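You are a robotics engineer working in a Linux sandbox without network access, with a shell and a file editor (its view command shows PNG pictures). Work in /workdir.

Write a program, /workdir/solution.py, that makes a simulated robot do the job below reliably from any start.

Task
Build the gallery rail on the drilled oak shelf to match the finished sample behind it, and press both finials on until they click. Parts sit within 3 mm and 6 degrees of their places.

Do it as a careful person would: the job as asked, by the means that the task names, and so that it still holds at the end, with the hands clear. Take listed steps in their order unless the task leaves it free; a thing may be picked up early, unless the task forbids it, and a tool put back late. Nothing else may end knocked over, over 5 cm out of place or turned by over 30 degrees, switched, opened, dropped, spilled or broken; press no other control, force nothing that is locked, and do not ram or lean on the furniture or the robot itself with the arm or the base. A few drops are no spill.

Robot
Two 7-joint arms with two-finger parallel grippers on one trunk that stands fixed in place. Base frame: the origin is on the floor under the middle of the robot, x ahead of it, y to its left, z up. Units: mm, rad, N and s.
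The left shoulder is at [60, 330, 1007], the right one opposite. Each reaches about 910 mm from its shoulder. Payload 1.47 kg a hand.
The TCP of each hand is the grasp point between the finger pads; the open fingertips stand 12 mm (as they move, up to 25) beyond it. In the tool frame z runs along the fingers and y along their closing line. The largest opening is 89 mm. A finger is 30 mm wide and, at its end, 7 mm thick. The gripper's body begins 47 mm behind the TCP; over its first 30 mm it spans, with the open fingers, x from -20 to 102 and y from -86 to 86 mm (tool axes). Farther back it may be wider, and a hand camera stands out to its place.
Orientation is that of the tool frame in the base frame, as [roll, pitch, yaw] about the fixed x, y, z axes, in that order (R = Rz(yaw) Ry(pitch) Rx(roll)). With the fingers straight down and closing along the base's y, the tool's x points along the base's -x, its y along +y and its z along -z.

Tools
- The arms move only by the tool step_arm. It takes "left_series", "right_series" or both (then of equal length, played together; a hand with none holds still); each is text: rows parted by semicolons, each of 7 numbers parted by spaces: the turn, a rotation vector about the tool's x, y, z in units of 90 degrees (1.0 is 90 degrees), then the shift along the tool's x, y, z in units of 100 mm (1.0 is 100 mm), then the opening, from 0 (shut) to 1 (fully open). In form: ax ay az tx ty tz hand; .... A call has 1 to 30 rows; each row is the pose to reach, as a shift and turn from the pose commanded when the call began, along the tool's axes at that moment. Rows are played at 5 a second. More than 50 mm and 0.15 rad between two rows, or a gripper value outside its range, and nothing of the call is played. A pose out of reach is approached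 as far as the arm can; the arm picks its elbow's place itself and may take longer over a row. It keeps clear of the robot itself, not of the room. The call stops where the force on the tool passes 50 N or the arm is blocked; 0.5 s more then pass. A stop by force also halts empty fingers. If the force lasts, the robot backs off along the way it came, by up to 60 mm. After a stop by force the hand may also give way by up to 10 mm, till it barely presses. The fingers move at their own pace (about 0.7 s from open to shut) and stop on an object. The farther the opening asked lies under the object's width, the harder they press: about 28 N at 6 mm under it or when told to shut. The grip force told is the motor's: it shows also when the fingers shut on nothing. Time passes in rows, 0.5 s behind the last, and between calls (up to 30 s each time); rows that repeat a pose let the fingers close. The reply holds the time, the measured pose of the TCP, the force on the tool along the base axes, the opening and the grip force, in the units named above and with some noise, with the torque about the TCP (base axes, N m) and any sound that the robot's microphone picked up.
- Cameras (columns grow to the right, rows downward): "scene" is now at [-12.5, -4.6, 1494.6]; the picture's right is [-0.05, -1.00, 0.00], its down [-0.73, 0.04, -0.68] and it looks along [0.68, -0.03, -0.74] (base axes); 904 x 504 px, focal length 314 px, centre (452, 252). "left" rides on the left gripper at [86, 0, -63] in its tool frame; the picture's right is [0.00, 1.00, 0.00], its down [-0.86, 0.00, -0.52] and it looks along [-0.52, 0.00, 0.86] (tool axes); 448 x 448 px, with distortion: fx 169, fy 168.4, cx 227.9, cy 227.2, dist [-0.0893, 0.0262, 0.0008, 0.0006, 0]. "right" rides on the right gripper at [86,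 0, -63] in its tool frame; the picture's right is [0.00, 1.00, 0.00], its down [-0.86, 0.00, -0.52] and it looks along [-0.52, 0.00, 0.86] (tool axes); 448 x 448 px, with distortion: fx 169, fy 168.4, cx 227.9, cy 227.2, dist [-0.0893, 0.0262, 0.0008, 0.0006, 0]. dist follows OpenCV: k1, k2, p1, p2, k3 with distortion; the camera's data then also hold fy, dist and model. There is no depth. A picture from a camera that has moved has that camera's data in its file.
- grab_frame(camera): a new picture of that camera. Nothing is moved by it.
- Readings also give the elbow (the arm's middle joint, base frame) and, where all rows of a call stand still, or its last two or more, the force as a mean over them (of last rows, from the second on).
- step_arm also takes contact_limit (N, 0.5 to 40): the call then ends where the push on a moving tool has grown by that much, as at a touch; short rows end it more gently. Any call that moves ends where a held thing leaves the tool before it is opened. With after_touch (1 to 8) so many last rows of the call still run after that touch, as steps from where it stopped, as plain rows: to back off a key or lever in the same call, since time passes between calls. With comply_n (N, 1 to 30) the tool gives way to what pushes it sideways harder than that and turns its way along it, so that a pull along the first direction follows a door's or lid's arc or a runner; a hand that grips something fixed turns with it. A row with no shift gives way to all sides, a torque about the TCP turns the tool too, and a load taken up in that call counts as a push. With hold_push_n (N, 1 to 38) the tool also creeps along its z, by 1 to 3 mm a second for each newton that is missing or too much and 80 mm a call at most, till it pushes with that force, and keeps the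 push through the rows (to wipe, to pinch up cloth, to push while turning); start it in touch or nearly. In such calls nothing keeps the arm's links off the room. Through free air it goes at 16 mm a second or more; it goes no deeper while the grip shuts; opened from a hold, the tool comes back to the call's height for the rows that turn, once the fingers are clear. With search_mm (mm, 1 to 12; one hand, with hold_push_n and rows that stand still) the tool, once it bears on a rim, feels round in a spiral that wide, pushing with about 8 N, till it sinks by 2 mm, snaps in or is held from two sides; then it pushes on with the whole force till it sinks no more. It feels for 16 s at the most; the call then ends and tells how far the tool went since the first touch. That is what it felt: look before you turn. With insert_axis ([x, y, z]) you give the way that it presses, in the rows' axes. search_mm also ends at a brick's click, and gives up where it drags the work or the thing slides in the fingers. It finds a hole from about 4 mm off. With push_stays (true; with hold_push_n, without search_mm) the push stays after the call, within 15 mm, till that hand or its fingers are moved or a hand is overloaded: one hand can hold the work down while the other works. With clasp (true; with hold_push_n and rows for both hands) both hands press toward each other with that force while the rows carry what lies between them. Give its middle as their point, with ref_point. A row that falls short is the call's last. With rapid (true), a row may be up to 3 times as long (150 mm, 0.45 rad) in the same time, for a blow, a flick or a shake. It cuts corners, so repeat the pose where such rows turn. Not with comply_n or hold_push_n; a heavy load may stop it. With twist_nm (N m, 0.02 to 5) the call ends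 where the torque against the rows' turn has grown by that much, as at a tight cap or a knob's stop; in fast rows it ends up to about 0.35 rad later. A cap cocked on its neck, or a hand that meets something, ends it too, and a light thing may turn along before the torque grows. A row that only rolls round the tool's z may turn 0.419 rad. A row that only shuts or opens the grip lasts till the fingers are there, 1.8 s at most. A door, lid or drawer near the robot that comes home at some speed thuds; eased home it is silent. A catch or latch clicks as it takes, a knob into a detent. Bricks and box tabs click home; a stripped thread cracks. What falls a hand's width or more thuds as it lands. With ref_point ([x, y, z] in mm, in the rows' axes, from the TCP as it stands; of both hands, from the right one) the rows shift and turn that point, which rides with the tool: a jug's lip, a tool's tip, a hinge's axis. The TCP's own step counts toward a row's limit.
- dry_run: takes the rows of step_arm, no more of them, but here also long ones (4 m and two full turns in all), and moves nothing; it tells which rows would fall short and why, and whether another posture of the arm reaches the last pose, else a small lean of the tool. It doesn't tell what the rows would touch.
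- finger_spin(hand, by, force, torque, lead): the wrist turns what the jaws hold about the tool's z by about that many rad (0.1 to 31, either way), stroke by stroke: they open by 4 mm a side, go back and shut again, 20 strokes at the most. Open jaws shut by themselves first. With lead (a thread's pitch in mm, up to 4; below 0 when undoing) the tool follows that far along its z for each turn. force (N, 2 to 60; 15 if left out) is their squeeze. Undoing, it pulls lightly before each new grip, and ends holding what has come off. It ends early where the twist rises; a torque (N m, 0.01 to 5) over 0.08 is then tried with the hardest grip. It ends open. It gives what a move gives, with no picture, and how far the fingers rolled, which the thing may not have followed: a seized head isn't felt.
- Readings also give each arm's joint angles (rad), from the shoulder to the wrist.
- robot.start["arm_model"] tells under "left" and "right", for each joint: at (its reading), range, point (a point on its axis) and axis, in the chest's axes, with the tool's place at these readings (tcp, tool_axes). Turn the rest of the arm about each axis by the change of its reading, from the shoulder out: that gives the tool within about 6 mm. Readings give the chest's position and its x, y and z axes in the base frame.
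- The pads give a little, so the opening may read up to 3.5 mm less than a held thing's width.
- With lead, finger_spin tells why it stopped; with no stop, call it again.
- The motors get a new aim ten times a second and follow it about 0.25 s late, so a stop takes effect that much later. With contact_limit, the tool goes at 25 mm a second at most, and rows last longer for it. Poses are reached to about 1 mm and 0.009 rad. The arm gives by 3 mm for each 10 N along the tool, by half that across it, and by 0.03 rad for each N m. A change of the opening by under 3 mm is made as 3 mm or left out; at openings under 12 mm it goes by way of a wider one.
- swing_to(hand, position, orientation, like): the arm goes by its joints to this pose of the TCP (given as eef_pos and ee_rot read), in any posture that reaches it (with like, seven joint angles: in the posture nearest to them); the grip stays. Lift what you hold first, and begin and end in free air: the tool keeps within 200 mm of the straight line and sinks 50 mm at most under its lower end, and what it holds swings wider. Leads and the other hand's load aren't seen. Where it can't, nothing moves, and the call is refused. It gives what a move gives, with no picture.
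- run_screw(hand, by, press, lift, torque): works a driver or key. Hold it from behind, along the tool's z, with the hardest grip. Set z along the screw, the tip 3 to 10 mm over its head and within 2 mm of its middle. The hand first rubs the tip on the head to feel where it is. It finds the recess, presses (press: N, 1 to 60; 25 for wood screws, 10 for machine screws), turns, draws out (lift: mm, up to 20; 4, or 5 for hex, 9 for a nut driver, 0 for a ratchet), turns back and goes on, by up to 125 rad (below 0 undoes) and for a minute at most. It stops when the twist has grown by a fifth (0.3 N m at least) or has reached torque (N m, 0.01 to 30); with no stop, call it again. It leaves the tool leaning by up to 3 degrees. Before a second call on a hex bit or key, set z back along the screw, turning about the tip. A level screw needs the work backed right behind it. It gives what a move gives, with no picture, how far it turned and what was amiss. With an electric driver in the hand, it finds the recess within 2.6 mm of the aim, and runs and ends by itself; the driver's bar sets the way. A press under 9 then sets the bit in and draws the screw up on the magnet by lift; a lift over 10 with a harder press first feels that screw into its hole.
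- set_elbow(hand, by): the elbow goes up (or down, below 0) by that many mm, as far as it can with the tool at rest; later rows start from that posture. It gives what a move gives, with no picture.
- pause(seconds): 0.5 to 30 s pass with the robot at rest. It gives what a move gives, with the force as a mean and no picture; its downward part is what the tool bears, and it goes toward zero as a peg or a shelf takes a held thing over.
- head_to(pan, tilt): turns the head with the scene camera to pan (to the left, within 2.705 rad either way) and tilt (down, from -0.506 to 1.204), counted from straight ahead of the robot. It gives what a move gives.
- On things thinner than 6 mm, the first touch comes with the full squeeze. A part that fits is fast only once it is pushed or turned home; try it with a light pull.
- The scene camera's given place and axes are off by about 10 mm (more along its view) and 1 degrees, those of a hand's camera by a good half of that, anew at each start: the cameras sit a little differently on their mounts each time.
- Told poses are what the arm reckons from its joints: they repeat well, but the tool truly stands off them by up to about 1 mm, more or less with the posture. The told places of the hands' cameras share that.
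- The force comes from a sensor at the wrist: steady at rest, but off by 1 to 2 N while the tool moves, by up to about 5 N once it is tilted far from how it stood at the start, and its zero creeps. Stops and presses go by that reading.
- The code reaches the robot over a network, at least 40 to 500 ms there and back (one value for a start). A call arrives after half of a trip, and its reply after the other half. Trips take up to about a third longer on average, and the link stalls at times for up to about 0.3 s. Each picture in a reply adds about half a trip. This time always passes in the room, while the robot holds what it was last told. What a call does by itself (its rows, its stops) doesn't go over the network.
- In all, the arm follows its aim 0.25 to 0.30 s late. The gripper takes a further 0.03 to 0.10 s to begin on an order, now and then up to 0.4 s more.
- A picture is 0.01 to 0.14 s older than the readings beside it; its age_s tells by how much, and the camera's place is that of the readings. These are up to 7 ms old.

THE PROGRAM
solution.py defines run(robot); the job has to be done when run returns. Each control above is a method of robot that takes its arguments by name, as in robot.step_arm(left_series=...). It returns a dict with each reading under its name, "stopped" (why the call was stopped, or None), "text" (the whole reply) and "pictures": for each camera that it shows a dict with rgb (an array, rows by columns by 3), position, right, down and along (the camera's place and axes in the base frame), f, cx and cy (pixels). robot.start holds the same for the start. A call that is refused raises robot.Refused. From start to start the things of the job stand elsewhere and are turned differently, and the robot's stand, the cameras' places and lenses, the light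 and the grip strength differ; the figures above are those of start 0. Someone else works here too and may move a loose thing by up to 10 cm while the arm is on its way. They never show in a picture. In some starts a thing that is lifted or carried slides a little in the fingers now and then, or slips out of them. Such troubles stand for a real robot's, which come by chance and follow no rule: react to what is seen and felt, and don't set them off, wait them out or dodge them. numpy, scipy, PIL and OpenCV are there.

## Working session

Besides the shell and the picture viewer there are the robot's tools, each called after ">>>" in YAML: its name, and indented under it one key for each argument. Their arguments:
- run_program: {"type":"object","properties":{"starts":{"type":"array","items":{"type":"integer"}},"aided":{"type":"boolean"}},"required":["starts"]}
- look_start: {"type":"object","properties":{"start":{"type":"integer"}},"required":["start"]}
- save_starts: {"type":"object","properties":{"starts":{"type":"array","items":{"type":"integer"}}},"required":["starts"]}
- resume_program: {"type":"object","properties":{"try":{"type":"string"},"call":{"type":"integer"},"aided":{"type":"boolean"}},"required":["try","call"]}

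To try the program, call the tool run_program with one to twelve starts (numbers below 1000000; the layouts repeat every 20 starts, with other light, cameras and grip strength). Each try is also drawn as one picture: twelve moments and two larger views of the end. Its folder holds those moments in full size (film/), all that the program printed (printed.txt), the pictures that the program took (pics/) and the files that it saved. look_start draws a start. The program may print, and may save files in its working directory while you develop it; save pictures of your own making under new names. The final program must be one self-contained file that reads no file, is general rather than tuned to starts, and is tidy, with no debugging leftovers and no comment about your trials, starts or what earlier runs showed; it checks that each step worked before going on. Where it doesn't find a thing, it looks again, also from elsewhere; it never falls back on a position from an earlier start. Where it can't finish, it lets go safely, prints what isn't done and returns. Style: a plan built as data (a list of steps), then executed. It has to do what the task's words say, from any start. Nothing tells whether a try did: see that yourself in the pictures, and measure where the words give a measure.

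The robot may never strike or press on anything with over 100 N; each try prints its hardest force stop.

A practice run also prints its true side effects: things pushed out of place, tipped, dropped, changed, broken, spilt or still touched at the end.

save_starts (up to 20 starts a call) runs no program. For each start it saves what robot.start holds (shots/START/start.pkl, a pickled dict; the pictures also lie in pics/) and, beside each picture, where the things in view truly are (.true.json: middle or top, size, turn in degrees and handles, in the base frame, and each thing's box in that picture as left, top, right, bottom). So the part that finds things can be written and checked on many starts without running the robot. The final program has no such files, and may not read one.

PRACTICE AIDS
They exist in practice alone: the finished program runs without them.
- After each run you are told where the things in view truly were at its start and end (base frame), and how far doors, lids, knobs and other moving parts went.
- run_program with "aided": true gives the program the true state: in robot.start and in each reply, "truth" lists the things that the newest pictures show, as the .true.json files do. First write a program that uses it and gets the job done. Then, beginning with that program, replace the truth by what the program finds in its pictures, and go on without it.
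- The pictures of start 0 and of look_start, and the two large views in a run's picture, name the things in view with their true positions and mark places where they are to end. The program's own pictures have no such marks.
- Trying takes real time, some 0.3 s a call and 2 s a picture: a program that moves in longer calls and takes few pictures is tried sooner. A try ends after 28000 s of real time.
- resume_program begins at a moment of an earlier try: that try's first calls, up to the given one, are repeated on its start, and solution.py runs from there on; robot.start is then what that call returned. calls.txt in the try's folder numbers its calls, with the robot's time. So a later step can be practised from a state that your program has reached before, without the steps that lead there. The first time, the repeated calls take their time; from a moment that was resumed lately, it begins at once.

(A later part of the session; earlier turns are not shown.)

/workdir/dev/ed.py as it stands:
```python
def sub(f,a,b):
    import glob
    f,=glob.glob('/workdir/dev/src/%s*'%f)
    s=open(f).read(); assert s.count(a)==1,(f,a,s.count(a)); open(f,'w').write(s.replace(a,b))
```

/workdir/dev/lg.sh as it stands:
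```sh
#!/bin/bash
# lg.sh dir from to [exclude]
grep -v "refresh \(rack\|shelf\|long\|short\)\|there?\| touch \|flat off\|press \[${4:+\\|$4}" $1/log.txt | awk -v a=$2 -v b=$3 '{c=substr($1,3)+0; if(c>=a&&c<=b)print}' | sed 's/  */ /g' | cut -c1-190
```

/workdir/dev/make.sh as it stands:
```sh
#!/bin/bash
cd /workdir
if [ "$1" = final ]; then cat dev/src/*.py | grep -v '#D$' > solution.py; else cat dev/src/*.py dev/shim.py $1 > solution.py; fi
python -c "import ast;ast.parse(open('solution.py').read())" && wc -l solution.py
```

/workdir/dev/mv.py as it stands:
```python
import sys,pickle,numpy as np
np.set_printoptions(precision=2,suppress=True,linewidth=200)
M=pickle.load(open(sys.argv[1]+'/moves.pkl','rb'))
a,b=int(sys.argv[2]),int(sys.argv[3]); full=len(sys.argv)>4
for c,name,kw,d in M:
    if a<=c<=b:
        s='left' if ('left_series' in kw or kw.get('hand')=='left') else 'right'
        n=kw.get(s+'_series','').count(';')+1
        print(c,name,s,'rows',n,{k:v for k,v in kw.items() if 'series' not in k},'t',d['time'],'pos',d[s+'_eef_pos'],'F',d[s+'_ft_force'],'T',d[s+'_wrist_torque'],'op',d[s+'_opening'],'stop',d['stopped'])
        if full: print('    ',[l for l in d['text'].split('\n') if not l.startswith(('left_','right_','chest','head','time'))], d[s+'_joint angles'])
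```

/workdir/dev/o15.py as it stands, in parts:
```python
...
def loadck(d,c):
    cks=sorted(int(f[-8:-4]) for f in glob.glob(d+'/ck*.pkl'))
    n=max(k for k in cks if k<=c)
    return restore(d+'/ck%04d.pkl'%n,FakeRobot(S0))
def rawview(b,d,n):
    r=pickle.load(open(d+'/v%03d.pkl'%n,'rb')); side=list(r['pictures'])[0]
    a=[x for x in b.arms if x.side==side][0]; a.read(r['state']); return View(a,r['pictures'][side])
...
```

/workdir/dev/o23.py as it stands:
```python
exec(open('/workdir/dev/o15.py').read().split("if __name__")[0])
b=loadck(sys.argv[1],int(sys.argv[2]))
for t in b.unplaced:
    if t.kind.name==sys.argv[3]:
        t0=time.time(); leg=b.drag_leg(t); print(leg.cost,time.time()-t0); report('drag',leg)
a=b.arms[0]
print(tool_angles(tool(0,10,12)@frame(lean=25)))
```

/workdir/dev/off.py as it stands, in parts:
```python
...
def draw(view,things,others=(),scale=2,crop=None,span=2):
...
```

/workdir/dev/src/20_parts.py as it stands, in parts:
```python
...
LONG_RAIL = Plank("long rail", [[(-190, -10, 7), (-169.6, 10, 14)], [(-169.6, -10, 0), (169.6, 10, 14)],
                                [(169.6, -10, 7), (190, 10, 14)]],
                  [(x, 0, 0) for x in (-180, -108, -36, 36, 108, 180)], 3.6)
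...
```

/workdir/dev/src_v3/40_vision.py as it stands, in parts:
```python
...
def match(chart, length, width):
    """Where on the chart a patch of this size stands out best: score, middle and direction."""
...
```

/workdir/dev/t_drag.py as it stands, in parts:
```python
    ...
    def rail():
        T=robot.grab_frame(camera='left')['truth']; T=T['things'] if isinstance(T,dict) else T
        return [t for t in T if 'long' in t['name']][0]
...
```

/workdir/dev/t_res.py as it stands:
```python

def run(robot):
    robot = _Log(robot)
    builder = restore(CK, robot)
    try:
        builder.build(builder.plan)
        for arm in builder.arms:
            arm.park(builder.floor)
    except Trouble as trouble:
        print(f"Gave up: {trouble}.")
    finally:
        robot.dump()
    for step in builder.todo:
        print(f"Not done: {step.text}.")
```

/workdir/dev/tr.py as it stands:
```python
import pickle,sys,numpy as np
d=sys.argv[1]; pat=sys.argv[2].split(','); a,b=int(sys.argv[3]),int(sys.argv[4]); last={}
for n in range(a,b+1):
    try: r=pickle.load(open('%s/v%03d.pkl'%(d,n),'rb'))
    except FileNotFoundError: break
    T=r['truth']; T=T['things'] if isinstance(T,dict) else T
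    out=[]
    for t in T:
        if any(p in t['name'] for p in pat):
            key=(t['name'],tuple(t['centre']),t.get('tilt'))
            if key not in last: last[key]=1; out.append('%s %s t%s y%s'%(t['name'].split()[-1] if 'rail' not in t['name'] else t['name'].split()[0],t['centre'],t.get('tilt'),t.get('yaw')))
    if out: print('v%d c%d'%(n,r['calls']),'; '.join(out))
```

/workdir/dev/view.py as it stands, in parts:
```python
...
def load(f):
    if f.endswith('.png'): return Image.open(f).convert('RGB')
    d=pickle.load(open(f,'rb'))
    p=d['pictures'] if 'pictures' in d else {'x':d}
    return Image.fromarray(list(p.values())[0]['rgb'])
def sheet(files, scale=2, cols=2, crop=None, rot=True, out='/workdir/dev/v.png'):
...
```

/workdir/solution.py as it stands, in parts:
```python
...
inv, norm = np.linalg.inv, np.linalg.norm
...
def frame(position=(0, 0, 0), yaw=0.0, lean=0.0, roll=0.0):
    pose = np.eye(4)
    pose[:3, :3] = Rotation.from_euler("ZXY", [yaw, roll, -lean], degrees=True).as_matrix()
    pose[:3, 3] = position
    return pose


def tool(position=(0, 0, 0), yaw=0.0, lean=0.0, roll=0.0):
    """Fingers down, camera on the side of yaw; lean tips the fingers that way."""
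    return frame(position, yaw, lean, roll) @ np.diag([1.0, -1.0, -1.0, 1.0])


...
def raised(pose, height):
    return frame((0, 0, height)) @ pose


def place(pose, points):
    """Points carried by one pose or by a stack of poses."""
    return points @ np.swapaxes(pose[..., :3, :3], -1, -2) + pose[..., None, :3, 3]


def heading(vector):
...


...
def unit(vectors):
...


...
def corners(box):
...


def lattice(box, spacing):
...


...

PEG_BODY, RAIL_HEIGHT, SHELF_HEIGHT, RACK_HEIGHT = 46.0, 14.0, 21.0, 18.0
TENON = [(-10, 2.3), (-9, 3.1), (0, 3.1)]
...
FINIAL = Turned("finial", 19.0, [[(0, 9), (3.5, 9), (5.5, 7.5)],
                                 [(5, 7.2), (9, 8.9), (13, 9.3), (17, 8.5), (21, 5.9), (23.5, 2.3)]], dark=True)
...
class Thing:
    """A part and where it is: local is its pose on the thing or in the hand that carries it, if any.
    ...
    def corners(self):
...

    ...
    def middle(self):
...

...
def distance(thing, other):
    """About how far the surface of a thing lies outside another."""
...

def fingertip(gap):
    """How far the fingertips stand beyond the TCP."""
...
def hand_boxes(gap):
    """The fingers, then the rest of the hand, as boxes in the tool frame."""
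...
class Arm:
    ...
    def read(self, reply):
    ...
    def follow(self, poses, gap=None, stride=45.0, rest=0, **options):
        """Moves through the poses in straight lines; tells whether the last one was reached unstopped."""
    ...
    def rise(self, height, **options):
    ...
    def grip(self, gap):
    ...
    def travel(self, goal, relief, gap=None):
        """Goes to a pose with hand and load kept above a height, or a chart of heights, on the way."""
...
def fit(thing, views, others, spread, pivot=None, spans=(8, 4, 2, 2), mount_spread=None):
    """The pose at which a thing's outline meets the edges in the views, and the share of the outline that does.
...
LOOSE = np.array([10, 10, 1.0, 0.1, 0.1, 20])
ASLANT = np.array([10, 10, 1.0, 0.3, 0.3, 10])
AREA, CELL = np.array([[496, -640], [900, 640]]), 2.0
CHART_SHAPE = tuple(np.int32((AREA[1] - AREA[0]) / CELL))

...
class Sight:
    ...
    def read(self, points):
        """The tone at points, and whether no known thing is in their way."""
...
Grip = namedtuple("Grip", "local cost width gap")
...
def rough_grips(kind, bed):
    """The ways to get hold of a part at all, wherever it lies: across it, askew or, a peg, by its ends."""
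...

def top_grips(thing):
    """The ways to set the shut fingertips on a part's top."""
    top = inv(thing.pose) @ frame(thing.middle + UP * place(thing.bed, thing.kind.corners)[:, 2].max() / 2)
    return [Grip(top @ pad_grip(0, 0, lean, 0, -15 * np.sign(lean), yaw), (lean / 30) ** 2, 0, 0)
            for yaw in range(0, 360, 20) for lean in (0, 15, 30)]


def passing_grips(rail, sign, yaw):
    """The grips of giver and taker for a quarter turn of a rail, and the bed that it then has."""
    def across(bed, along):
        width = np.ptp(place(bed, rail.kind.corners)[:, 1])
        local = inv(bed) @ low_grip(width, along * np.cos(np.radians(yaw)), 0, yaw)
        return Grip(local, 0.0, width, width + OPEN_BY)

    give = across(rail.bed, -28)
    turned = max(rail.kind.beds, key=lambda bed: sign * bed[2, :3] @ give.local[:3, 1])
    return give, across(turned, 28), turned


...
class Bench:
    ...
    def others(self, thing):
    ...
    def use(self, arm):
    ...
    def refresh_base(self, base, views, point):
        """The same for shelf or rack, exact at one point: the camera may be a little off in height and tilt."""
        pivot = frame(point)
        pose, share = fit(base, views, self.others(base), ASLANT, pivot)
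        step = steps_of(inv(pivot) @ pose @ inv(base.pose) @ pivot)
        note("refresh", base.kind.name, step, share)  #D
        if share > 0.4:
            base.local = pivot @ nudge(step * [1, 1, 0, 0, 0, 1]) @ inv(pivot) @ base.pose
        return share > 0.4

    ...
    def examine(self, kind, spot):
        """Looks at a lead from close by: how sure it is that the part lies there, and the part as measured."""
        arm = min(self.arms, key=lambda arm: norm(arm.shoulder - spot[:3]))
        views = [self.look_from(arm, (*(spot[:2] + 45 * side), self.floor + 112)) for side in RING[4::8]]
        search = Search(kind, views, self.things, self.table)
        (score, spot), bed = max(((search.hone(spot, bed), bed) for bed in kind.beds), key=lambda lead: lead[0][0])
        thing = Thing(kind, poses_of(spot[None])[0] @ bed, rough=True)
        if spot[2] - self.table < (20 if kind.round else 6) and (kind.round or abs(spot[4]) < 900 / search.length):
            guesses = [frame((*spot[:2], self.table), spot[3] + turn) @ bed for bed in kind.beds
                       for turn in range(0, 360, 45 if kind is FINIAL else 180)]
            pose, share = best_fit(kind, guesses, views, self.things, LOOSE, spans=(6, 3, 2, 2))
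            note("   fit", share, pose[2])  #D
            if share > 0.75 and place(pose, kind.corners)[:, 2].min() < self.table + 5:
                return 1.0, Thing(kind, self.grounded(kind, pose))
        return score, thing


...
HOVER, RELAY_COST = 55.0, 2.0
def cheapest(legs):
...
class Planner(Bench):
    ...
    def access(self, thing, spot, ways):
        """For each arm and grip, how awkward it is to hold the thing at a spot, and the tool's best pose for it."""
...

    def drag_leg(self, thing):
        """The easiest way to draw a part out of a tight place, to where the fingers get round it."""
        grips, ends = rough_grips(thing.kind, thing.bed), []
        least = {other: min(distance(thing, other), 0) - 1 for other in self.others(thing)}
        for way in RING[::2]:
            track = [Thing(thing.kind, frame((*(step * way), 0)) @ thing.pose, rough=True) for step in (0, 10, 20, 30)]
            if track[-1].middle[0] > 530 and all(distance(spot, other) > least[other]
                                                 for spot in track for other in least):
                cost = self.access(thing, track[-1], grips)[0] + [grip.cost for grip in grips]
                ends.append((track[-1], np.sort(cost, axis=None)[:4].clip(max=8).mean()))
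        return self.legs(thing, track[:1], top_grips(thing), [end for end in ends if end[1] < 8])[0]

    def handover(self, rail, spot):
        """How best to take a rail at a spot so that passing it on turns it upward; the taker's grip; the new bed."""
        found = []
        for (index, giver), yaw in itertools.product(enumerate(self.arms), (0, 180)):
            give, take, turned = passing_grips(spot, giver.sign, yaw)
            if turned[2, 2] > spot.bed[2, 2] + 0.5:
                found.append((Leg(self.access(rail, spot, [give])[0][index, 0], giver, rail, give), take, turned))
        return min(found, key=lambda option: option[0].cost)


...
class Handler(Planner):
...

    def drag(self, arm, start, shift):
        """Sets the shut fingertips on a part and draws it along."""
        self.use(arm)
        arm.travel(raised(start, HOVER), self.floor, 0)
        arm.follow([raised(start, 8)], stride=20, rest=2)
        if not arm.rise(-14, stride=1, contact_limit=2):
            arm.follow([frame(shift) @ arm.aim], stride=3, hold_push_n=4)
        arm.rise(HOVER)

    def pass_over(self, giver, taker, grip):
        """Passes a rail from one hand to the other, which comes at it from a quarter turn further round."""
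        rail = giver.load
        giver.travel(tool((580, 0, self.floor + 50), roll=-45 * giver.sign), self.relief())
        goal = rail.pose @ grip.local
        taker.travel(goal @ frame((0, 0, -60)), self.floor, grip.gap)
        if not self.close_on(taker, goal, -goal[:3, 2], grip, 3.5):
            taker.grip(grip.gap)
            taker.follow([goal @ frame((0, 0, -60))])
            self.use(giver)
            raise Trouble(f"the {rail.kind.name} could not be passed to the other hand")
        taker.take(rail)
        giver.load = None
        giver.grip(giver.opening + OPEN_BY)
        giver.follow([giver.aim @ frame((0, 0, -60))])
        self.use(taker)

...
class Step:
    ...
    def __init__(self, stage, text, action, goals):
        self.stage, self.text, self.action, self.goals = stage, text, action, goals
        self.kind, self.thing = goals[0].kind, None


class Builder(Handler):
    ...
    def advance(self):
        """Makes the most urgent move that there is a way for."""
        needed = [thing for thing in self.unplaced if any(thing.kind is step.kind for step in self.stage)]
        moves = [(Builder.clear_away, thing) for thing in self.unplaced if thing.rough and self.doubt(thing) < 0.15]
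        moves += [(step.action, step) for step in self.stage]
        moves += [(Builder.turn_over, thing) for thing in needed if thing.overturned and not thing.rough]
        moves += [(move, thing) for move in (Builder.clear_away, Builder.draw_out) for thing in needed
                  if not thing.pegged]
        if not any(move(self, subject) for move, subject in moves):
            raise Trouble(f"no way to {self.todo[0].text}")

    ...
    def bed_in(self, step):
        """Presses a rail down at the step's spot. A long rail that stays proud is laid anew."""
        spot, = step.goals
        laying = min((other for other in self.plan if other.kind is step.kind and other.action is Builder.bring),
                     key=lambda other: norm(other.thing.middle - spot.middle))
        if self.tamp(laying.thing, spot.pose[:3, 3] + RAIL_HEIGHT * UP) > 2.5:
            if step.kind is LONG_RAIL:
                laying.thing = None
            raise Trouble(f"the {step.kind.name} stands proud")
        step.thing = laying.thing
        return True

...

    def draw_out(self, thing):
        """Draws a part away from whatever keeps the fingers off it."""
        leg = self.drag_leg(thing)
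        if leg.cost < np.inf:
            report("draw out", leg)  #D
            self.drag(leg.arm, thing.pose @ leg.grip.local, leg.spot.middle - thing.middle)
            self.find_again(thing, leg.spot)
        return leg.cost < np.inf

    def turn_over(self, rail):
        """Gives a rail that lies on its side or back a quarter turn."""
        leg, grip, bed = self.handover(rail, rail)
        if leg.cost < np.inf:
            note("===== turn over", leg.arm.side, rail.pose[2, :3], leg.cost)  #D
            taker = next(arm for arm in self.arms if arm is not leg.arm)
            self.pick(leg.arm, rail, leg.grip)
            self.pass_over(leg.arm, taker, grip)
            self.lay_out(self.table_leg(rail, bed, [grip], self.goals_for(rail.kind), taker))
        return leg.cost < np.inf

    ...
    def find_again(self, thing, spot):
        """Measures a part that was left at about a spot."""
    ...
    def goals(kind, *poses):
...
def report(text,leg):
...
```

>>> resume_program:
  try: "024_start61"
  call: 456
  aided: true

```text
start 61: the program crashed; ended at 942 s after 51 calls; force stops 0; side effects: none; picture: runs/026_start61/film.png
truly, at the start (base frame, mm): drilled oak shelf middle [745.0, 90.0, 751.0], turned -90.0 degrees; turned spindle middle [676.0, 471.0, 781.0], turned -90.0 degrees; turned spindle middle [676.0, 435.0, 781.0], turned -90.0 degrees; turned spindle middle [676.0, 399.0, 781.0], turned -90.0 degrees; turned spindle middle [676.0, 363.0, 781.0], turned -90.0 degrees; turned spindle middle [724.0, 471.0, 781.0], turned -90.0 degrees; turned spindle middle [724.0, 435.0, 781.0], turned -90.0 degrees; turned spindle middle [724.0, 399.0, 781.0], turned -90.0 degrees; turned spindle middle [724.0, 363.0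, 781.0], turned -90.0 degrees; dark corner post middle [676.0, 507.0, 788.0], turned -90.0 degrees; short top rail middle [771.0, -196.0, 747.0], turned -86.0 degrees; dark corner post middle [724.0, 507.0, 788.0], turned -90.0 degrees; short top rail middle [750.0, -282.0, 747.0], turned -103.0 degrees; long top rail middle [581.0, 51.0, 747.0], turned -88.0 degrees; dark finial middle [566.0, -199.0, 752.0], turned -85.0 degrees; dark finial middle [608.0, -247.0, 749.0], turned -154.0 degrees
truly, at the end (base frame, mm): drilled oak shelf middle [745.0, 90.0, 751.0], turned -90.0 degrees; turned spindle middle [805.0, 270.0, 784.0], turned -101.0 degrees; turned spindle middle [683.0, 198.0, 784.0], turned -148.0 degrees; turned spindle middle [683.0, 126.0, 784.0], turned -158.0 degrees; turned spindle middle [683.0, 54.0, 784.0], turned -159.0 degrees; turned spindle middle [683.0, -18.0, 784.0], turned -169.0 degrees; dark corner post middle [683.0, -90.0, 791.0], turned -179.0 degrees; short top rail middle [745.0, -90.0, 814.0], turned -90.0 degrees; dark corner post middle [683.0, 270.0, 791.0], turned -115.0 degrees; short top rail middle [745.0, 271.0, 814.0], turned -90.0 degrees; long top rail middle [644.0, 92.0, 749.0], turned -90.0 degrees; dark finial middle [566.0, -199.0, 752.0], turned -85.0 degrees; dark finial middle [608.0, -247.0, 749.0], turned -154.0 degrees; finished sample shelf middle [988.0, 45.0, 792.0], turned -100.0 degrees
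0 0 0 0 4 [-2.2  1.   5. ] [1.  0.6 3.4] [2.3 0.4 4.1] [2.3 0.7 4.5] [646.  92. 749.] [646.0, 92.0, 749.0]
0 0 0 0 10 [-5.6  2.6 11.5] [-1.   1.9  8.9] [3.9 0.2 7. ] [3.3 0.5 7.4] [646.  92. 749.] [646.0, 92.0, 749.0]
0 20 0 0 6 [-2.1  1.2  5. ] [ 0.7 -0.2  3.7] [0.7 0.2 3.6] [1.1 0.7 3.4] [646.  92. 749.] [644.0, 92.0, 749.0]
-90 0 25 30 6 [-2.2  1.1  5.3] [-1.4  0.5  3.9] [0.5 0.6 2.4] [0.2 0.1 2.6] [644.  92. 749.] [644.0, 92.0, 749.0]
Traceback (most recent call last):
  File "solution.py", line 1916, in run
    arm.travel(raised(P,40),790,gap); arm.follow([raised(P,8)],rest=2); arm.tare()
    ~~~~~~~~~~^^^^^^^^^^^^^^^^^^^^^^
  File "solution.py", line 458, in travel
    raise Trouble(f"the {self.side} arm did not get where it was sent")
<run_path>.Trouble: the left arm did not get where it was sent
```

```bash
cd /workdir; python - <<'EOF'
exec(open('dev/ed.py').read())
import re
def cut(f,a,b,new):
    import glob
    f,=glob.glob('/workdir/dev/src/%s*'%f); s=open(f).read(); i=s.index(a); j=s.index(b,i); open(f,'w').write(s[:i]+new+s[j:])
open('dev/ed.py','a').write('''
def cut(f,a,b,new):
    import glob
    f,=glob.glob('/workdir/dev/src/%s*'%f); s=open(f).read(); i=s.index(a); j=s.index(b,i); open(f,'w').write(s[:i]+new+s[j:])
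''')
cut('50',"def top_grips","def passing_grips",'''def pushing_grips(thing, ahead):
    """The ways to set the shut fingertips just behind a part, to push it along the x axis of a pose under it."""
    ways, rear = [], place(inv(ahead), thing.corners)[:, 0].min() - 5
    for yaw, lean, roll in itertools.product(range(0, 360, 90), (0, 20, 35), (-20, 0, 20)):
        tips = place(tool(0, yaw, lean, roll), corners([(-15, -7, fingertip(0) - 8), (15, 7, fingertip(0))]))
        for aside in (-8, 0, 8):
            pose = tool((rear - tips[:, 0].max(), aside - tips[:, 1].mean(), 3 - tips[:, 2].min()), yaw, lean, roll)
            ways.append(Grip(inv(thing.pose) @ ahead @ pose, norm([lean / 40, roll / 30, aside / 12]) ** 2, 0, 0))
    return ways


''')
cut('70',"    def drag_leg","    def handover",'''    def push_leg(self, thing):
        """The easiest way to push a part out of a tight place, to where the fingers get round it."""
        grips, level, legs = rough_grips(thing.kind, thing.bed), thing.pose @ inv(thing.bed), []
        least = {other: min(distance(thing, other), 0) - 2 for other in self.others(thing)}
        for yaw in heading(level[:, 0]) + np.arange(0, 360, 90):
            ahead, ends = frame(level[:3, 3], yaw), []
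            track = [Thing(thing.kind, frame(step * ahead[:3, 0]) @ thing.pose, rough=True) for step in range(0, 131, 10)]
            for count, spot in enumerate(track):
                if spot.middle[0] < 520 or any(distance(spot, other) < least[other] for other in least):
                    break
                if count % 3 == 1:
                    cost = self.access(thing, spot, grips)[0] + [grip.cost for grip in grips]
                    ends.append((spot, np.sort(cost, axis=None)[3] + count / 10))
            legs += self.legs(thing, track[:1], pushing_grips(thing, ahead), ends)
        return cheapest(legs)

''')
cut('80',"    def drag(","    def pass_over",'''    def push(self, arm, start, shift):
        """Lowers the shut fingers beside a part and moves them along, no harder than a loose part needs."""
        self.use(arm)
        arm.travel(raised(start, HOVER), self.floor, 0)
        if arm.follow([start], stride=5, contact_limit=4):
            arm.follow([frame(shift + 5 * unit(shift)) @ start], stride=4, contact_limit=3)
            arm.follow([frame(-3 * unit(shift)) @ arm.aim])
        arm.rise(HOVER)

''')
cut('90',"    def draw_out","    def turn_over",'''    def push_out(self, thing):
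        """Pushes a part away from whatever keeps the fingers off it."""
        leg = self.push_leg(thing)
        if leg.cost < np.inf:
            report("push out", leg)  #D
            self.push(leg.arm, thing.pose @ leg.grip.local, leg.spot.middle - thing.middle)
            self.find_again(thing, leg.spot)
        return leg.cost < np.inf

''')
sub('90',"Builder.draw_out","Builder.push_out")
EOF
cd dev; sed -i 's/drag_leg/push_leg/' o23.py; python o23.py ../runs/024_start61 460 'long rail'; cd ..;  dev/make.sh dev/t_res.py; echo "CK='/workdir/runs/024_start61/ck0456.pkl'" >> solution.py
```

```text
3.2679620558708105 2.377667188644409
===== drag 3.27 left [645.3   92.03 747.75] [-0.16 -0.    0.  ] grip [-201.99   -8.     27.46] 0 -> [644.93 -37.97 747.75] [-0.16 -0.    0.  ]
[ 10. -13.   0.]
1923 solution.py
```

>>> resume_program:
  try: "024_start61"
  call: 456
  aided: true

```text
start 61: the program ran to its end; ended at 3439 s after 1502 calls; force stops 0; side effects: none; picture: runs/027_start61/film.png
truly, at the start (base frame, mm): drilled oak shelf middle [745.0, 90.0, 751.0], turned -90.0 degrees; turned spindle middle [676.0, 471.0, 781.0], turned -90.0 degrees; turned spindle middle [676.0, 435.0, 781.0], turned -90.0 degrees; turned spindle middle [676.0, 399.0, 781.0], turned -90.0 degrees; turned spindle middle [676.0, 363.0, 781.0], turned -90.0 degrees; turned spindle middle [724.0, 471.0, 781.0], turned -90.0 degrees; turned spindle middle [724.0, 435.0, 781.0], turned -90.0 degrees; turned spindle middle [724.0, 399.0, 781.0], turned -90.0 degrees; turned spindle middle [724.0, 363.0, 781.0], turned -90.0 degrees; dark corner post middle [676.0, 507.0, 788.0], turned -90.0 degrees; short top rail middle [771.0, -196.0,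 747.0], turned -86.0 degrees; dark corner post middle [724.0, 507.0, 788.0], turned -90.0 degrees; short top rail middle [750.0, -282.0, 747.0], turned -103.0 degrees; long top rail middle [581.0, 51.0, 747.0], turned -88.0 degrees; dark finial middle [566.0, -199.0, 752.0], turned -85.0 degrees; dark finial middle [608.0, -247.0, 749.0], turned -154.0 degrees
truly, at the end (base frame, mm): drilled oak shelf middle [745.0, 90.0, 751.0], turned -90.0 degrees; turned spindle middle [683.0, 198.0, 784.0], turned -148.0 degrees; turned spindle middle [683.0, 126.0, 784.0], turned -161.0 degrees; turned spindle middle [683.0, 54.0, 784.0], turned -165.0 degrees; turned spindle middle [683.0, -18.0, 784.0], turned -165.0 degrees; turned spindle middle [745.0, -90.0, 784.0], turned 168.0 degrees; turned spindle middle [805.0, -90.0, 784.0], turned -172.0 degrees; dark corner post middle [683.0, -90.0, 791.0], turned -179.0 degrees; short top rail middle [745.0, -90.0, 814.0], turned -90.0 degrees; dark corner post middle [683.0, 270.0, 791.0], turned -123.0 degrees; short top rail middle [745.0, 270.0, 814.0], turned -90.0 degrees; long top rail middle [683.0, 162.0, 818.0], turned -90.0 degrees; dark finial middle [566.0, -199.0, 752.0], turned -85.0 degrees; dark finial middle [608.0, -247.0, 749.0], turned -154.0 degrees
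Mishap: the long rail is not where it was.
Mishap: the long rail slipped out of the fingers.
Mishap: the fingers did not get hold of the long rail.
Mishap: the long rail is not where it was.
Mishap: the long rail stands proud.
Mishap: the long rail stands proud.
Mishap: the long rail stands proud.
Mishap: the long rail stands proud.
Mishap: the long rail stands proud.
Mishap: the long rail stands proud.
Mishap: the long rail stands proud.
Mishap: the long rail stands proud.
Mishap: the long rail stands proud.
Mishap: the long rail stands proud.
Mishap: the long rail stands proud.
Not done: lay the long rail.
Not done: press the long rail down.
Not done: press the long rail down.
Not done: set a finial on its post.
Not done: press a finial home.
Not done: set a finial on its post.
Not done: press a finial home.
Not done: press a short rail down.
Not done: press a short rail down.
```

```bash
cd /workdir; dev/lg.sh runs/027_start61 456 900 'extra\|refresh finial' | head -70; python dev/tr.py runs/027_start61 long 0 70 | head -20
```

```text
[c456 v0 t859] ===== push out 3.27 left [645.3 92.03 747.75] [-0.16 -0. 0. ] grip [-201.99 -8. 27.46] 0 -> [644.93 -37.97 747.75] [-0.16 -0. 0. ]
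[c467 v3 t886] fit 0.80 [ -0.01 0. 1. 738.75]
[c467 v3 t886] laid 1.00 [629.36 20.63 746.33] [-0.01 0. 1. ] False
[c467 v3 t886] ===== lay the long rail 1.81 right [629.36 20.63 746.33] [86.52 15.29 -0.02] grip [150.49 0. 30.12] 36.00 -> [682.26 89.9 812.71] [89.96 14.93 0.24]
[c469 v4 t893] TROUBLE the long rail is not where it was
[c501 v16 t955] fit 0.96 [ -0. 0. 1. 740.02]
[c501 v16 t955] lead long rail 0.99 [633.62 93.03 738.46 86.27 0. ] -> 1.00 [634.29 92.44 747.02] [-0. 0. 1.] 
[c501 v16 t955] FOUND long rail [634.29 92.44 747.02] None
[c501 v16 t955] ===== clear away 2.92 right [634.29 92.44 747.02] [86.31 30.16 -0.01] grip [41.91 0. 31.23] 28.00 -> [595. 100. 745.46] [90. 30. 0.]
[c510 v17 t982] gripped 20.00 [ 0.9 -0.3 -0.5] [-1.13 0.36 0.07 0.15 -0.14 0.12]
[c523 v20 t1004] fit 0.97 [ 0. 0. 1. 738.8]
[c523 v20 t1004] laid 1.00 [595.65 99.73 745.8 ] [0. 0. 1.] False
[c523 v20 t1004] ===== lay the long rail 0.28 left [595.65 99.73 745.8 ] [-90.69 -0. -0.02] grip [-0. 0. 27.09] 36.00 -> [682.07 90.12 812.71] [-90.07 0.07 -0.24]
[c530 v21 t1020] gripped 20.00 [0.9 1.1 0.5] [-0.2 0.06 0.26 -0.13 -0.01 0.09]
[c533 v22 t1023] in hand [-0.05 -0.2 -0.54 0.03 -0.02 0.1 ] 0.93 at [622.62 90.7 762.47]
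[c540 v23 t1033] put [0. 0.] from [ 0.03 0.18 20.89 0.21 0.03 -0.08]
[c542 v23 t1037] put at [-0.11 -0.39 17.29 0.09 -0.08 -0.02] 20.00
[c548 v23 t1044] put [2. 0.] from [ 0.15 -2.12 21.1 0.21 0.03 -0.02]
[c550 v23 t1047] put at [ 0.21 -2.68 17.4 0.09 -0.08 -0.02] 20.00
[c552 v23 t1049] put [-1. 1.73] from [ 1.82 1.4 20.79 0.21 0.03 -0.02]
[c554 v23 t1053] put at [ 1.78 0.73 17.39 0.09 -0.08 -0.02] 20.00
[c556 v23 t1055] put [-1. -1.73] from [-1.38 1.47 20.88 0.21 0.03 -0.02]
[c558 v23 t1058] put at [-1.72 0.9 17.48 0.09 -0.08 -0.02] 20.00
[c561 v24 t1062] in hand [-0.01 -0.04 -0.05 0.03 -0.04 0.11] 0.92 at [635.11 93.31 762.5 ]
[c561 v24 t1062] in hand, slack [-0.03 -0.05 -0.01 0.24 -0.03 0.11] 0.93
[c566 v25 t1071] put [0. 0.] from [-0.03 0.03 20.73 0.18 -0.01 0.14]
[c568 v25 t1075] put at [-0.23 0.11 17.23 -0.05 -0.01 0.03] 20.00
[c570 v25 t1077] put [1. 1.73] from [ 1.48 -0.86 20.54 0.18 -0.01 0.14]
[c572 v25 t1081] put at [ 0.98 -0.98 17.44 -0.05 -0.01 0.14] 20.00
[c574 v25 t1083] put [-2. 0.] from [-0.04 2.23 21.53 0.18 -0.01 0.08]
[c576 v25 t1086] put at [-0.54 2.31 17.43 -0.05 -0.01 0.03] 20.00
[c579 v25 t1089] put [ 1. -1.73] from [-2.12 -1.28 20.74 0.18 -0.01 0.08]
[c581 v25 t1093] put at [-2.12 -1.5 17.44 -0.05 -0.01 0.03] 20.00
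[c584 v26 t1097] in hand [ 0.03 0. -0.01 0.02 -0.1 0.01] 0.93 at [633.99 96.72 761.75]
[c584 v26 t1097] in hand, slack [ 0.01 -0. 0.02 0.18 -0.1 0.01] 0.94
[c588 v27 t1105] put [3.6 0. ] from [-0.06 -3.23 21.06 0.04 -0.11 0.04]
[c590 v27 t1108] put at [-0.57 -4. 17.36 -0.07 -0.06 0.04] 20.00
[c594 v27 t1113] put [2.55 2.55] from [ 2.84 -2.76 21.26 -0.07 -0.11 0.04]
[c596 v27 t1116] put at [ 1.92 -2.91 17.56 -0.13 -0.06 0.04] 20.00
[c600 v27 t1121] put [0. 3.6] from [ 3.83 -0.26 21.35 -0.07 -0.11 0.04]
[c602 v27 t1124] put at [ 3.13 0.1 17.65 -0.13 -0.11 0.16] 20.00
[c604 v27 t1127] put [-2.55 2.55] from [ 2.61 2.94 21.03 -0.07 -0.11 0.04]
[c606 v27 t1130] put at [ 2.14 2.89 17.43 -0.13 -0.17 0.04] 20.00
[c609 v28 t1134] in hand [-0.03 0. 0. 0.04 -0.05 -0. ] 0.93 at [634.83 96.79 762.86]
[c609 v28 t1134] in hand, slack [-0.05 -0.01 0.01 0.3 -0.04 -0. ] 0.93
[c610 v28 t1137] STOP stopped in row 4 (left hand): the held thing left the tool; the commanded pose is now the 
[c610 v28 t1137] TROUBLE the long rail slipped out of the fingers
[c642 v40 t1202] fit 0.96 [ -0. -0. 1. 739.64]
[c642 v40 t1202] lead long rail 0.98 [631.79 95.08 738.46 90.94 0. ] -> 1.00 [633.2 95.16 746.64] [-0. -0. 1.] 
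[c642 v40 t1202] FOUND long rail [633.2 95.16 746.64] None
[c642 v40 t1202] ===== push out 2.38 left [633.2 95.16 746.64] [ 0.85 -0. 0. ] grip [201.97 -0.01 27.79] 0 -> [635.14 -34.83 746.64] [ 0.85 -0. 0. ]
[c653 v43 t1232] fit 0.78 [ -0. 0. 1. 738.82]
[c653 v43 t1232] laid 1.00 [633.64 23.02 745.82] [-0. 0. 1.] False
[c653 v43 t1232] ===== lay the long rail 2.53 right [633.64 23.02 745.82] [91.18 25.01 -0.01] grip [150.24 0. 31.08] 36.00 -> [681.89 89.47 812.71] [90.02 24.93 0.24]
[c660 v44 t1250] gripped 0.00 [1. 0.2 0.1] [-0.68 0.2 0.3 -0.08 -0.12 0.01]
[c660 v44 t1250] TROUBLE the fingers did not get hold of the long rail
[c692 v56 t1311] fit 0.97 [ 0. 0. 1. 739.77]
[c692 v56 t1311] lead long rail 0.99 [632.2 94.14 738.46 91.02 0. ] -> 1.00 [632.46 94.91 746.77] [0. 0. 1.] 
[c692 v56 t1311] FOUND long rail [632.46 94.91 746.77] None
[c692 v56 t1311] ===== push out 2.37 left [632.46 94.91 746.77] [ 1.06 -0. 0. ] grip [-201.98 0.01 27.7 ] 0 -> [634.86 -35.07 746.77] [ 1.06 -0. 0. ]
[c703 v59 t1343] fit 0.79 [ -0. 0. 1. 739.06]
[c703 v59 t1343] laid 1.00 [632.82 23.02 746.06] [-0. 0. 1.] False
[c703 v59 t1343] ===== lay the long rail 2.92 right [632.82 23.02 746.06] [-88.85 -30.1 0.02] grip [149.91 0. 31.23] 36.00 -> [682.25 89.67 812.71] [-90.17 -29.93 -0.24]
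[c705 v60 t1353] TROUBLE the long rail is not where it was
[c737 v72 t1416] fit 0.95 [ 0. 0. 1. 739.52]
[c737 v72 t1416] lead long rail 0.99 [630.1 93.97 738.46 90.85 0. ] -> 1.00 [631.33 94.86 746.52] [0. 0. 1.] 
[c737 v72 t1416] FOUND long rail [631.33 94.86 746.52] None
[c737 v72 t1416] ===== push out 2.37 left [631.33 94.86 746.52] [ 1. -0. 0.] grip [-201.98 0. 27.67] 0 -> [633.6 -35.12 746.52] [ 1. -0. 0.]
[c748 v75 t1447] fit 0.98 [ 0. 0. 1. 737.85]
[c748 v75 t1447] laid 1.00 [630.93 95.12 745.56] [0. 0. 1.] False
v0 c463 long [635.0, 92.0, 748.0] t4 y-94.0
v17 c519 long [597.0, 100.0, 747.0] t0 y-90.0
v21 c533 long [623.0, 91.0, 763.0] t0 y-90.0
v22 c535 long [682.0, 91.0, 860.0] t0 y-90.0
v23 c561 long [636.0, 94.0, 763.0] t1 y-90.0
v24 c563 long [683.0, 94.0, 860.0] t1 y-90.0
v25 c584 long [635.0, 97.0, 763.0] t0 y-90.0
v26 c586 long [683.0, 97.0, 861.0] t0 y-90.0
v27 c609 long [635.0, 97.0, 764.0] t0 y-90.0
v28 c616 long [634.0, 95.0, 748.0] t5 y-89.0
v56 c699 long [633.0, 95.0, 748.0] t5 y-89.0
```

```bash
cd /workdir; grep "refresh shelf" runs/027_start61/log.txt | head -12 | sed 's/  */ /g'; python dev/mv.py runs/027_start61 457 462 | cut -c1-220;  python dev/tr.py runs/027_start61 shelf,post,short 0 30 | head -20; grep "refresh shelf" runs/025_start61/log.txt | tail -6 | sed 's/  */ /g'; dev/lg.sh runs/025_start61 900 1200 'extra\|refresh finial' | grep -A8 "lay the long" | head -12
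```

```text
[c493 v13 t934] refresh shelf [-0.19 0.18 -0.5 0.13 -0.17 -0.03] 0.96
[c535 v23 t1026] refresh shelf [ 1.4 2.83 0.01 0.01 -0. -0.39] 1.00
[c563 v25 t1067] refresh shelf [-0.2 3.77 -0.01 0.01 0. 0.13] 1.00
[c586 v27 t1102] refresh shelf [-0.21 -0.07 -0. -0. 0. -0.03] 1.00
[c634 v37 t1181] refresh shelf [-1.18 -6.77 -0.85 0.06 0.03 0.38] 0.80
[c684 v53 t1292] refresh shelf [ 0.36 -0.01 -0.3 0.04 0. -0.19] 0.98
[c729 v69 t1396] refresh shelf [-0.03 0.5 0.25 0.11 -0.08 0.05] 0.96
[c776 v81 t1512] refresh shelf [ 1.36 -0.01 0.01 0. -0. -0.2 ] 1.00
[c817 v90 t1584] refresh shelf [-1.02 0.13 -0.4 -0. -0.03 0.31] 0.91
[c821 v91 t1596] refresh shelf [ 0.12 -1.2 0.31 0.08 -0.06 -0.11] 0.99
[c831 v93 t1611] refresh shelf [ 0.74 -0.06 0.01 -0. -0. -0.12] 1.00
[c877 v102 t1690] refresh shelf [-0.89 1.38 0.3 -0.05 0.05 -0. ] 0.99
457 step_arm left rows 12 {} t 868.4 pos [637.7, 294.3, 822.8] F [0.8, 0.7, 0.0] T [-0.09, 0.1, 0.01] op 0.0 stop None
458 step_arm left rows 11 {'contact_limit': 4} t 871.7 pos [637.6, 294.8, 770.5] F [0.6, 0.8, 0.5] T [-0.1, 0.09, 0.02] op 0.0 stop stopped in row 11 (left hand): the force on the tool changed by as much as was asked; th
459 step_arm left rows 2 {} t 873.0 pos [636.7, 294.4, 825.2] F [0.5, 0.7, -0.3] T [-0.09, 0.07, 0.01] op 0.0 stop None
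460 step_arm left rows 3 {} t 874.4 pos [637.3, 294.0, 925.1] F [0.6, 0.8, -0.2] T [-0.11, 0.09, 0.01] op 0.0 stop None
461 swing_to left rows 1 {'hand': 'left', 'position': [430.0, 450.1, 987.0], 'orientation': [3.141592653589793, 0, 0], 'like': [-0.3, -0.3, 0.0, 2.3, 0.0, 1.1, -0.3]} t 877.0 pos [430.9, 449.7, 987.0] F [0.8, 0.6, 0.1] T
462 step_arm right rows 16 {} t 881.0 pos [614.9, -28.4, 861.0] F [0.6, 0.4, -0.8] T [-0.02, 0.06, 0.02] op 88.8 stop None
v0 c463 shelf [745.0, 90.0, 751.0] t0 y-90.0; post [683.0, -90.0, 791.0] t0 y-179.0; short [745.0, -90.0, 814.0] t0 y-90.0; post [683.0, 270.0, 791.0] t0 y-115.0; short [745.0, 271.0, 814.0] t0 y-90.0
v16 c505 shelf [988.0, 45.0, 792.0] t0 y-100.0
v23 c561 short [746.0, -90.0, 814.0] t0 y-90.0
v25 c584 short [745.0, 270.0, 814.0] t0 y-90.0
[c749 v102 t1458] refresh shelf [ 0.06 -0.35 0.49 0.03 0.05 0. ] 1.00
[c792 v117 t1546] refresh shelf [ 0.19 0.21 -0.57 0.13 -0.09 0.12] 0.99
[c835 v132 t1636] refresh shelf [-0.03 0.03 -0.03 0.1 -0.06 -0.09] 0.97
[c913 v149 t1809] refresh shelf [ 1.09 2.06 0.01 0. -0. -0.31] 1.00
[c989 v152 t1937] refresh shelf [ 0.33 -2.23 0.22 0.09 -0.02 0.23] 1.00
[c1051 v158 t2051] refresh shelf [-0.44 0.01 -0. 0. 0. -0.04] 1.00
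[c901 v146 t1788] ===== lay the long rail 0.27 left [598.18 53.63 745.53] [-89.47 0.02 -0.02] grip [ 0. -0. 27.09] 36.00 -> [682.21 89.95 812.71] [-90.13 0.07 -0.24]
[c908 v147 t1802] gripped 20.00 [-0.1 0.3 0.6] [ 0.08 -0.29 0.2 -0. 0. -0.08]
[c911 v148 t1806] in hand [ 0.01 -0.61 -0.82 0.03 0.06 0.03] 0.94 at [622.3 89.38 762.61]
[c918 v149 t1816] put [0. 0.] from [-0.13 -0.05 21.12 0. -0.22 -0.09]
[c920 v149 t1819] put at [ 0.56 0.29 17.32 0.06 0.01 -0.09] 20.00
[c923 v149 t1823] put [2. 0.] from [-0.14 2.22 21.23 -0.05 -0.22 -0.09]
[c925 v149 t1826] put at [ 0.04 2.54 17.23 -0.06 0.01 -0.09] 20.00
[c927 v149 t1828] put [-1. 1.73] from [-1.62 -0.89 21.01 -0.05 -0.22 -0.09]
[c929 v149 t1832] put at [-2.03 -0.43 17.32 0.06 0.01 -0.09] 20.00
```

```bash
cd /workdir/dev; cat > o24.py <<'EOF'
exec(open('/workdir/dev/o15.py').read().split("if __name__")[0])
d=sys.argv[1]; b=loadck(d,int(sys.argv[2])); ims=[]
for n in map(int,sys.argv[3:]):
    V=rawview(b,d,n); rail=[t for t in b.things if t.kind is LONG_RAIL][0]
    if n==int(sys.argv[3]):
        loc=tool((0,0,0),0,0)
    T=pickle.load(open(d+'/v%03d.pkl'%n,'rb'))['truth']; T=T['things'] if isinstance(T,dict) else T
    u=[t for t in T if 'long' in t['name']][0]
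    rail.local=frame(np.array(u['centre'])-(1,0,8.3),u['yaw']); rail.carrier=None
    ims.append(draw(V,[b.shelf],b.things,2,span=8).rotate(180))
sheet(ims,2)
EOF
python o24.py ../runs/027_start61 523 22
```

```text
(no output)
```

View /workdir/dev/v.png

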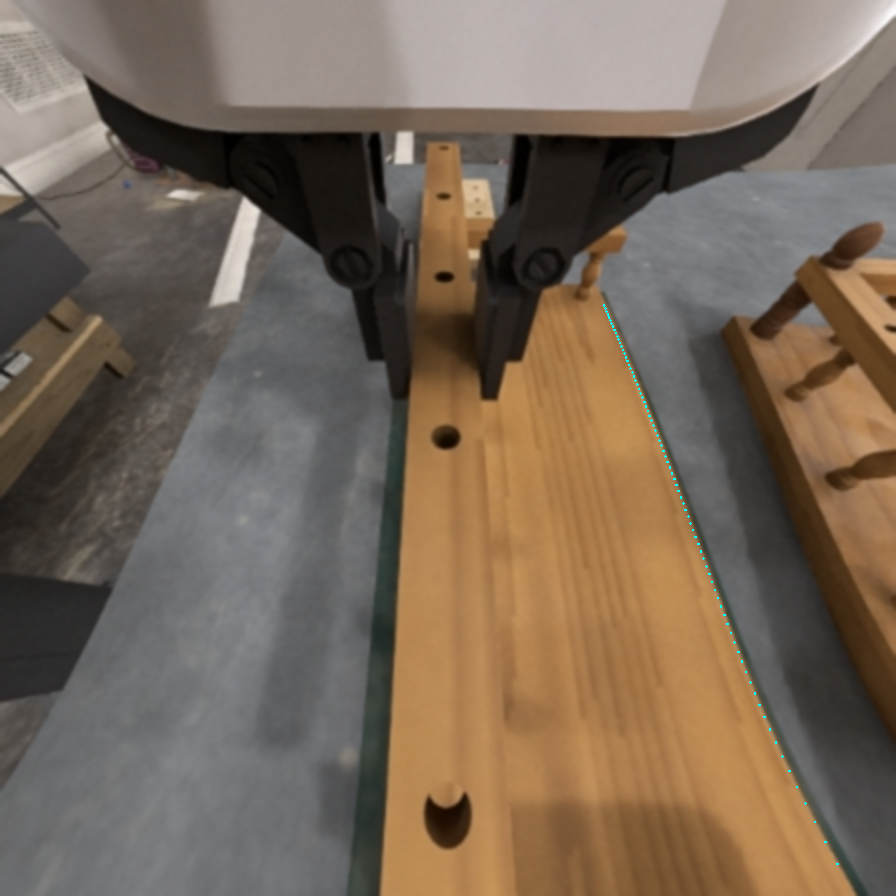

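```bash
cd /workdir; cat > dev/stat.py <<'EOF'
import sys,glob,re,collections
import numpy as np
rows=collections.defaultdict(list)
for d in sorted(sum((glob.glob('/workdir/runs/'+p) for p in sys.argv[2:]),[])):
    try: L=open(d+'/log.txt').read()
    except OSError: continue
    for blk in L.split('===== ')[1:]:
        head=re.match(r'[a-z ]+',blk)[0].strip(); blk=blk.split('TROUBLE')[0]
        n=len(re.findall(r'\] put \[',blk))
        if not n: continue
        rows[head].append(n)
        if sys.argv[1] in head and sys.argv[1]!='-':
            r=re.findall(r'refresh shelf \[(.*?)\] (\S+)',blk); last=re.findall(r'put at \[(.*?)\]',blk)
            print(d[-11:],n,re.findall(r'\[(.*?)\]',blk)[4].split()[:2],[(np.array(a.split(),float)[[0,1,5]].tolist(),b) for a,b in r][:2],last[-1].split()[:3] if last else '')
for k,v in rows.items(): print(k,len(v),sorted(collections.Counter(v).items()))
EOF
python dev/stat.py long '02[234]*'
```

```text
/022_start0 1 ['-90.09', '15.01'] [([0.55, 0.03, 0.0], '0.99')] 
023_start41 1 ['-89.95', '0.05'] [([0.17, -0.02, -0.13], '0.99')] ['0.53', '0.1', '0.51']
023_start42 1 ['-89.94', '0.01'] [([0.04, -0.01, -0.18], '1.00')] ['-0.89', '0.22', '3.93']
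023_start43 1 ['-79.43', '45.'] [([-0.44, 0.15, 0.05], '0.99')] ['0.38', '0.52', '2.85']
023_start50 1 ['82.63', '-16.11'] [([-0.73, 2.81, -0.07], '1.00')] ['-0.05', '1.07', '0.25']
023_start50 1 ['-97.42', '-14.99'] [([0.33, -3.62, -0.06], '0.99'), ([-0.75, 0.06, 0.16], '0.99')] ['-1.49', '0.86', '-0.06']
023_start54 1 ['-79.42', '45.01'] [([0.63, -1.11, -0.24], '0.99')] ['-0.24', '0.05', '2.1']
023_start55 1 ['-89.06', '-0.17'] [([0.61, 0.05, 0.11], '1.00')] ['-1.92', '-0.8', '-0.04']
024_start63 1 ['-81.29', '44.97'] [([0.08, -1.18, -0.28], '0.99')] ['-0.57', '0.74', '3.24']
024_start63 1 ['-81.45', '44.97'] [([0.07, -0.44, 0.02], '0.99'), ([-0.05, -0.64, 0.0], '0.99')] ['-0.23', '0.1', '0.35']
024_start70 1 ['-97.11', '16.03'] [([0.88, 0.41, -0.29], '1.00')] ['-0.02', '-0.4', '0.45']
024_start70 3 ['-97.44', '-15.08'] [([-1.2, -1.51, -0.07], '1.00'), ([-0.3, 0.03, 0.11], '1.00')] ['-2.08', '0.06', '3.12']
024_start71 1 ['-90.04', '15.14'] [([-1.12, 0.01, -0.15], '1.00')] ['-0.42', '-0.63', '0.3']
024_start74 1 ['-79.51', '44.99'] [([0.17, -0.12, -0.02], '1.00')] ['-0.3', '-0.66', '-0.15']
stand a spindle 146 [(1, 130), (2, 2), (3, 2), (4, 5), (5, 5), (11, 1), (17, 1)]
stand a post 42 [(1, 32), (3, 3), (4, 4), (5, 1), (7, 1), (16, 1)]
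lay a short rail 41 [(1, 41)]
lay the long rail 14 [(1, 13), (3, 1)]
set a finial on its post 27 [(1, 24), (4, 1), (5, 1), (12, 1)]
```

```bash
cd /workdir; python - <<'EOF'
exec(open('dev/ed.py').read())
sub('40',"ASLANT = np.array([10, 10, 1.0, 0.3, 0.3, 10])\n","ASLANT = np.array([10, 10, 1.0, 0.3, 0.3, 10])\nUNMOVED = np.array([1.2, 1.2, 1.0, 0.3, 0.3, 0.15])\n")
sub('60','''        """The same for shelf or rack, exact at one point: the camera may be a little off in height and tilt."""
        pivot = frame(point)
        pose, share = fit(base, views, self.others(base), ASLANT, pivot)
''','''        """The same for shelf or rack, exact at one point: the camera may be a little off in height and tilt.

        A view may show only one edge, so the base is taken to have moved far only if that fits clearly better.
        """
        pivot = frame(point)
        near, far = (fit(base, views, self.others(base), spread, pivot) for spread in (UNMOVED, ASLANT))
        pose, share = far if far[1] > near[1] + 0.04 else near
''')
sub('60','''            guesses = [frame((*spot[:2], self.table), spot[3] + turn) @ bed for bed in kind.beds
                       for turn in range(0, 360, 45 if kind is FINIAL else 180)]
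''','''            shifts = PITCH * np.arange(-2, 3) if kind is LONG_RAIL else [0]
            guesses = [frame((*spot[:2], self.table), spot[3] + turn) @ frame((shift, 0, 0)) @ bed for bed in kind.beds
                       for shift in shifts for turn in range(0, 180 if kind is LONG_RAIL else 360, 45 if kind is FINIAL else 180)]
''')
sub('20',"PEG_BODY, RAIL_HEIGHT, SHELF_HEIGHT, RACK_HEIGHT = 46.0, 14.0, 21.0, 18.0","PEG_BODY, RAIL_HEIGHT, SHELF_HEIGHT, RACK_HEIGHT, PITCH = 46.0, 14.0, 21.0, 18.0, 72.0")
cut('50',"    ways, rear = []","    return ways\n\n\ndef passing","""    ways, solid = [], place(inv(ahead), thing.corners)
    fingers = np.vstack([lattice(box, 4) for box in hand_boxes(0)[[0, 1, 4, 5]]])
    for yaw, lean, roll in itertools.product(range(0, 360, 90), (0, 20, 35), (-20, 0, 20)):
        points = place(tool(0, yaw, lean, roll), fingers)
        lift = 4.5 - points[:, 2].min()
        tips = points[points[:, 2] + lift < solid[:, 2].max() + 4]
        for aside in (-8, 0, 8):
            pose = tool((solid[:, 0].min() - 4 - tips[:, 0].max(), aside - tips[:, 1].mean(), lift), yaw, lean, roll)
            ways.append(Grip(inv(thing.pose) @ ahead @ pose, norm([lean / 40, roll / 30, aside / 12]) ** 2, 0, 0))
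""")
sub('80',"frame(shift + 5 * unit(shift))","frame(shift + 8 * unit(shift))")
sub('90','''            if step.kind is LONG_RAIL:
                laying.thing = None
''','''            if step.kind is LONG_RAIL:
                step.setbacks += 1
                laying.thing.rough, laying.thing = step.setbacks % 2 == 0, None
''')
sub('90',"self.kind, self.thing = goals[0].kind, None","self.kind, self.thing, self.setbacks = goals[0].kind, None, 0")
sub('90','''A long rail that stays proud is laid anew."""''','''A long rail that stays proud is laid anew, then from the table."""''')
EOF
sed -i 's/^    builder = restore(CK, robot)/&\n    for s in builder.plan: s.__dict__.setdefault("setbacks",0)/' dev/t_res.py; echo "MISHAPS=3" >> dev/t_res.py
cd dev; python o23.py ../runs/024_start61 460 'long rail'; cat > o25.py <<'EOF'
exec(open('/workdir/dev/o15.py').read().split("if __name__")[0])
d='../runs/027_start61'; b=loadck(d,523)
for n in (22,24):
    V=rawview(b,d,n); rail=[t for t in b.things if t.kind is LONG_RAIL][0]
    T=pickle.load(open(d+'/v%03d.pkl'%n,'rb'))['truth']; T=T['things'] if isinstance(T,dict) else T
    u=[t for t in T if 'long' in t['name']][0]
    rail.local=frame(np.array(u['centre'])-(1,0,8.3),u['yaw']); rail.carrier=None
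    keep=b.shelf.local; b.refresh_base(b.shelf,[V],np.array([682,90,812.])); b.shelf.local=keep
b=loadck(d,456); b.things=[t for t in b.things if t.kind is not LONG_RAIL]
Vs=iter([rawview(b,d,n) for n in (0,1,2)]); b.look_from=lambda *a:next(Vs); t=time.time()
s,th=b.examine(LONG_RAIL,np.array([645,-38,740,90,0.])); print(s,th.middle,time.time()-t)
EOF
python o25.py; cd ..;  dev/make.sh dev/t_res.py; echo "CK='/workdir/runs/024_start61/ck0456.pkl'" >> solution.py
```

```text
3.047514141617224 2.406874656677246
===== drag 3.05 left [645.3   92.03 747.75] [-0.16 -0.    0.  ] grip [-208.99   -8.     28.97] 0 -> [644.93 -37.97 747.75] [-0.16 -0.    0.  ]
[ 10. -13.   0.]
refresh shelf [ 0.63 -0.01  0.35  0.3  -0.11 -0.09] 1.00
refresh shelf [ 0.54 -0.    0.29  0.19 -0.1  -0.06] 1.00
   fit 0.96 [  0.    -0.     1.   739.08]
1.0 [633.74  92.5  746.19] 1.7763347625732422
1935 solution.py
```

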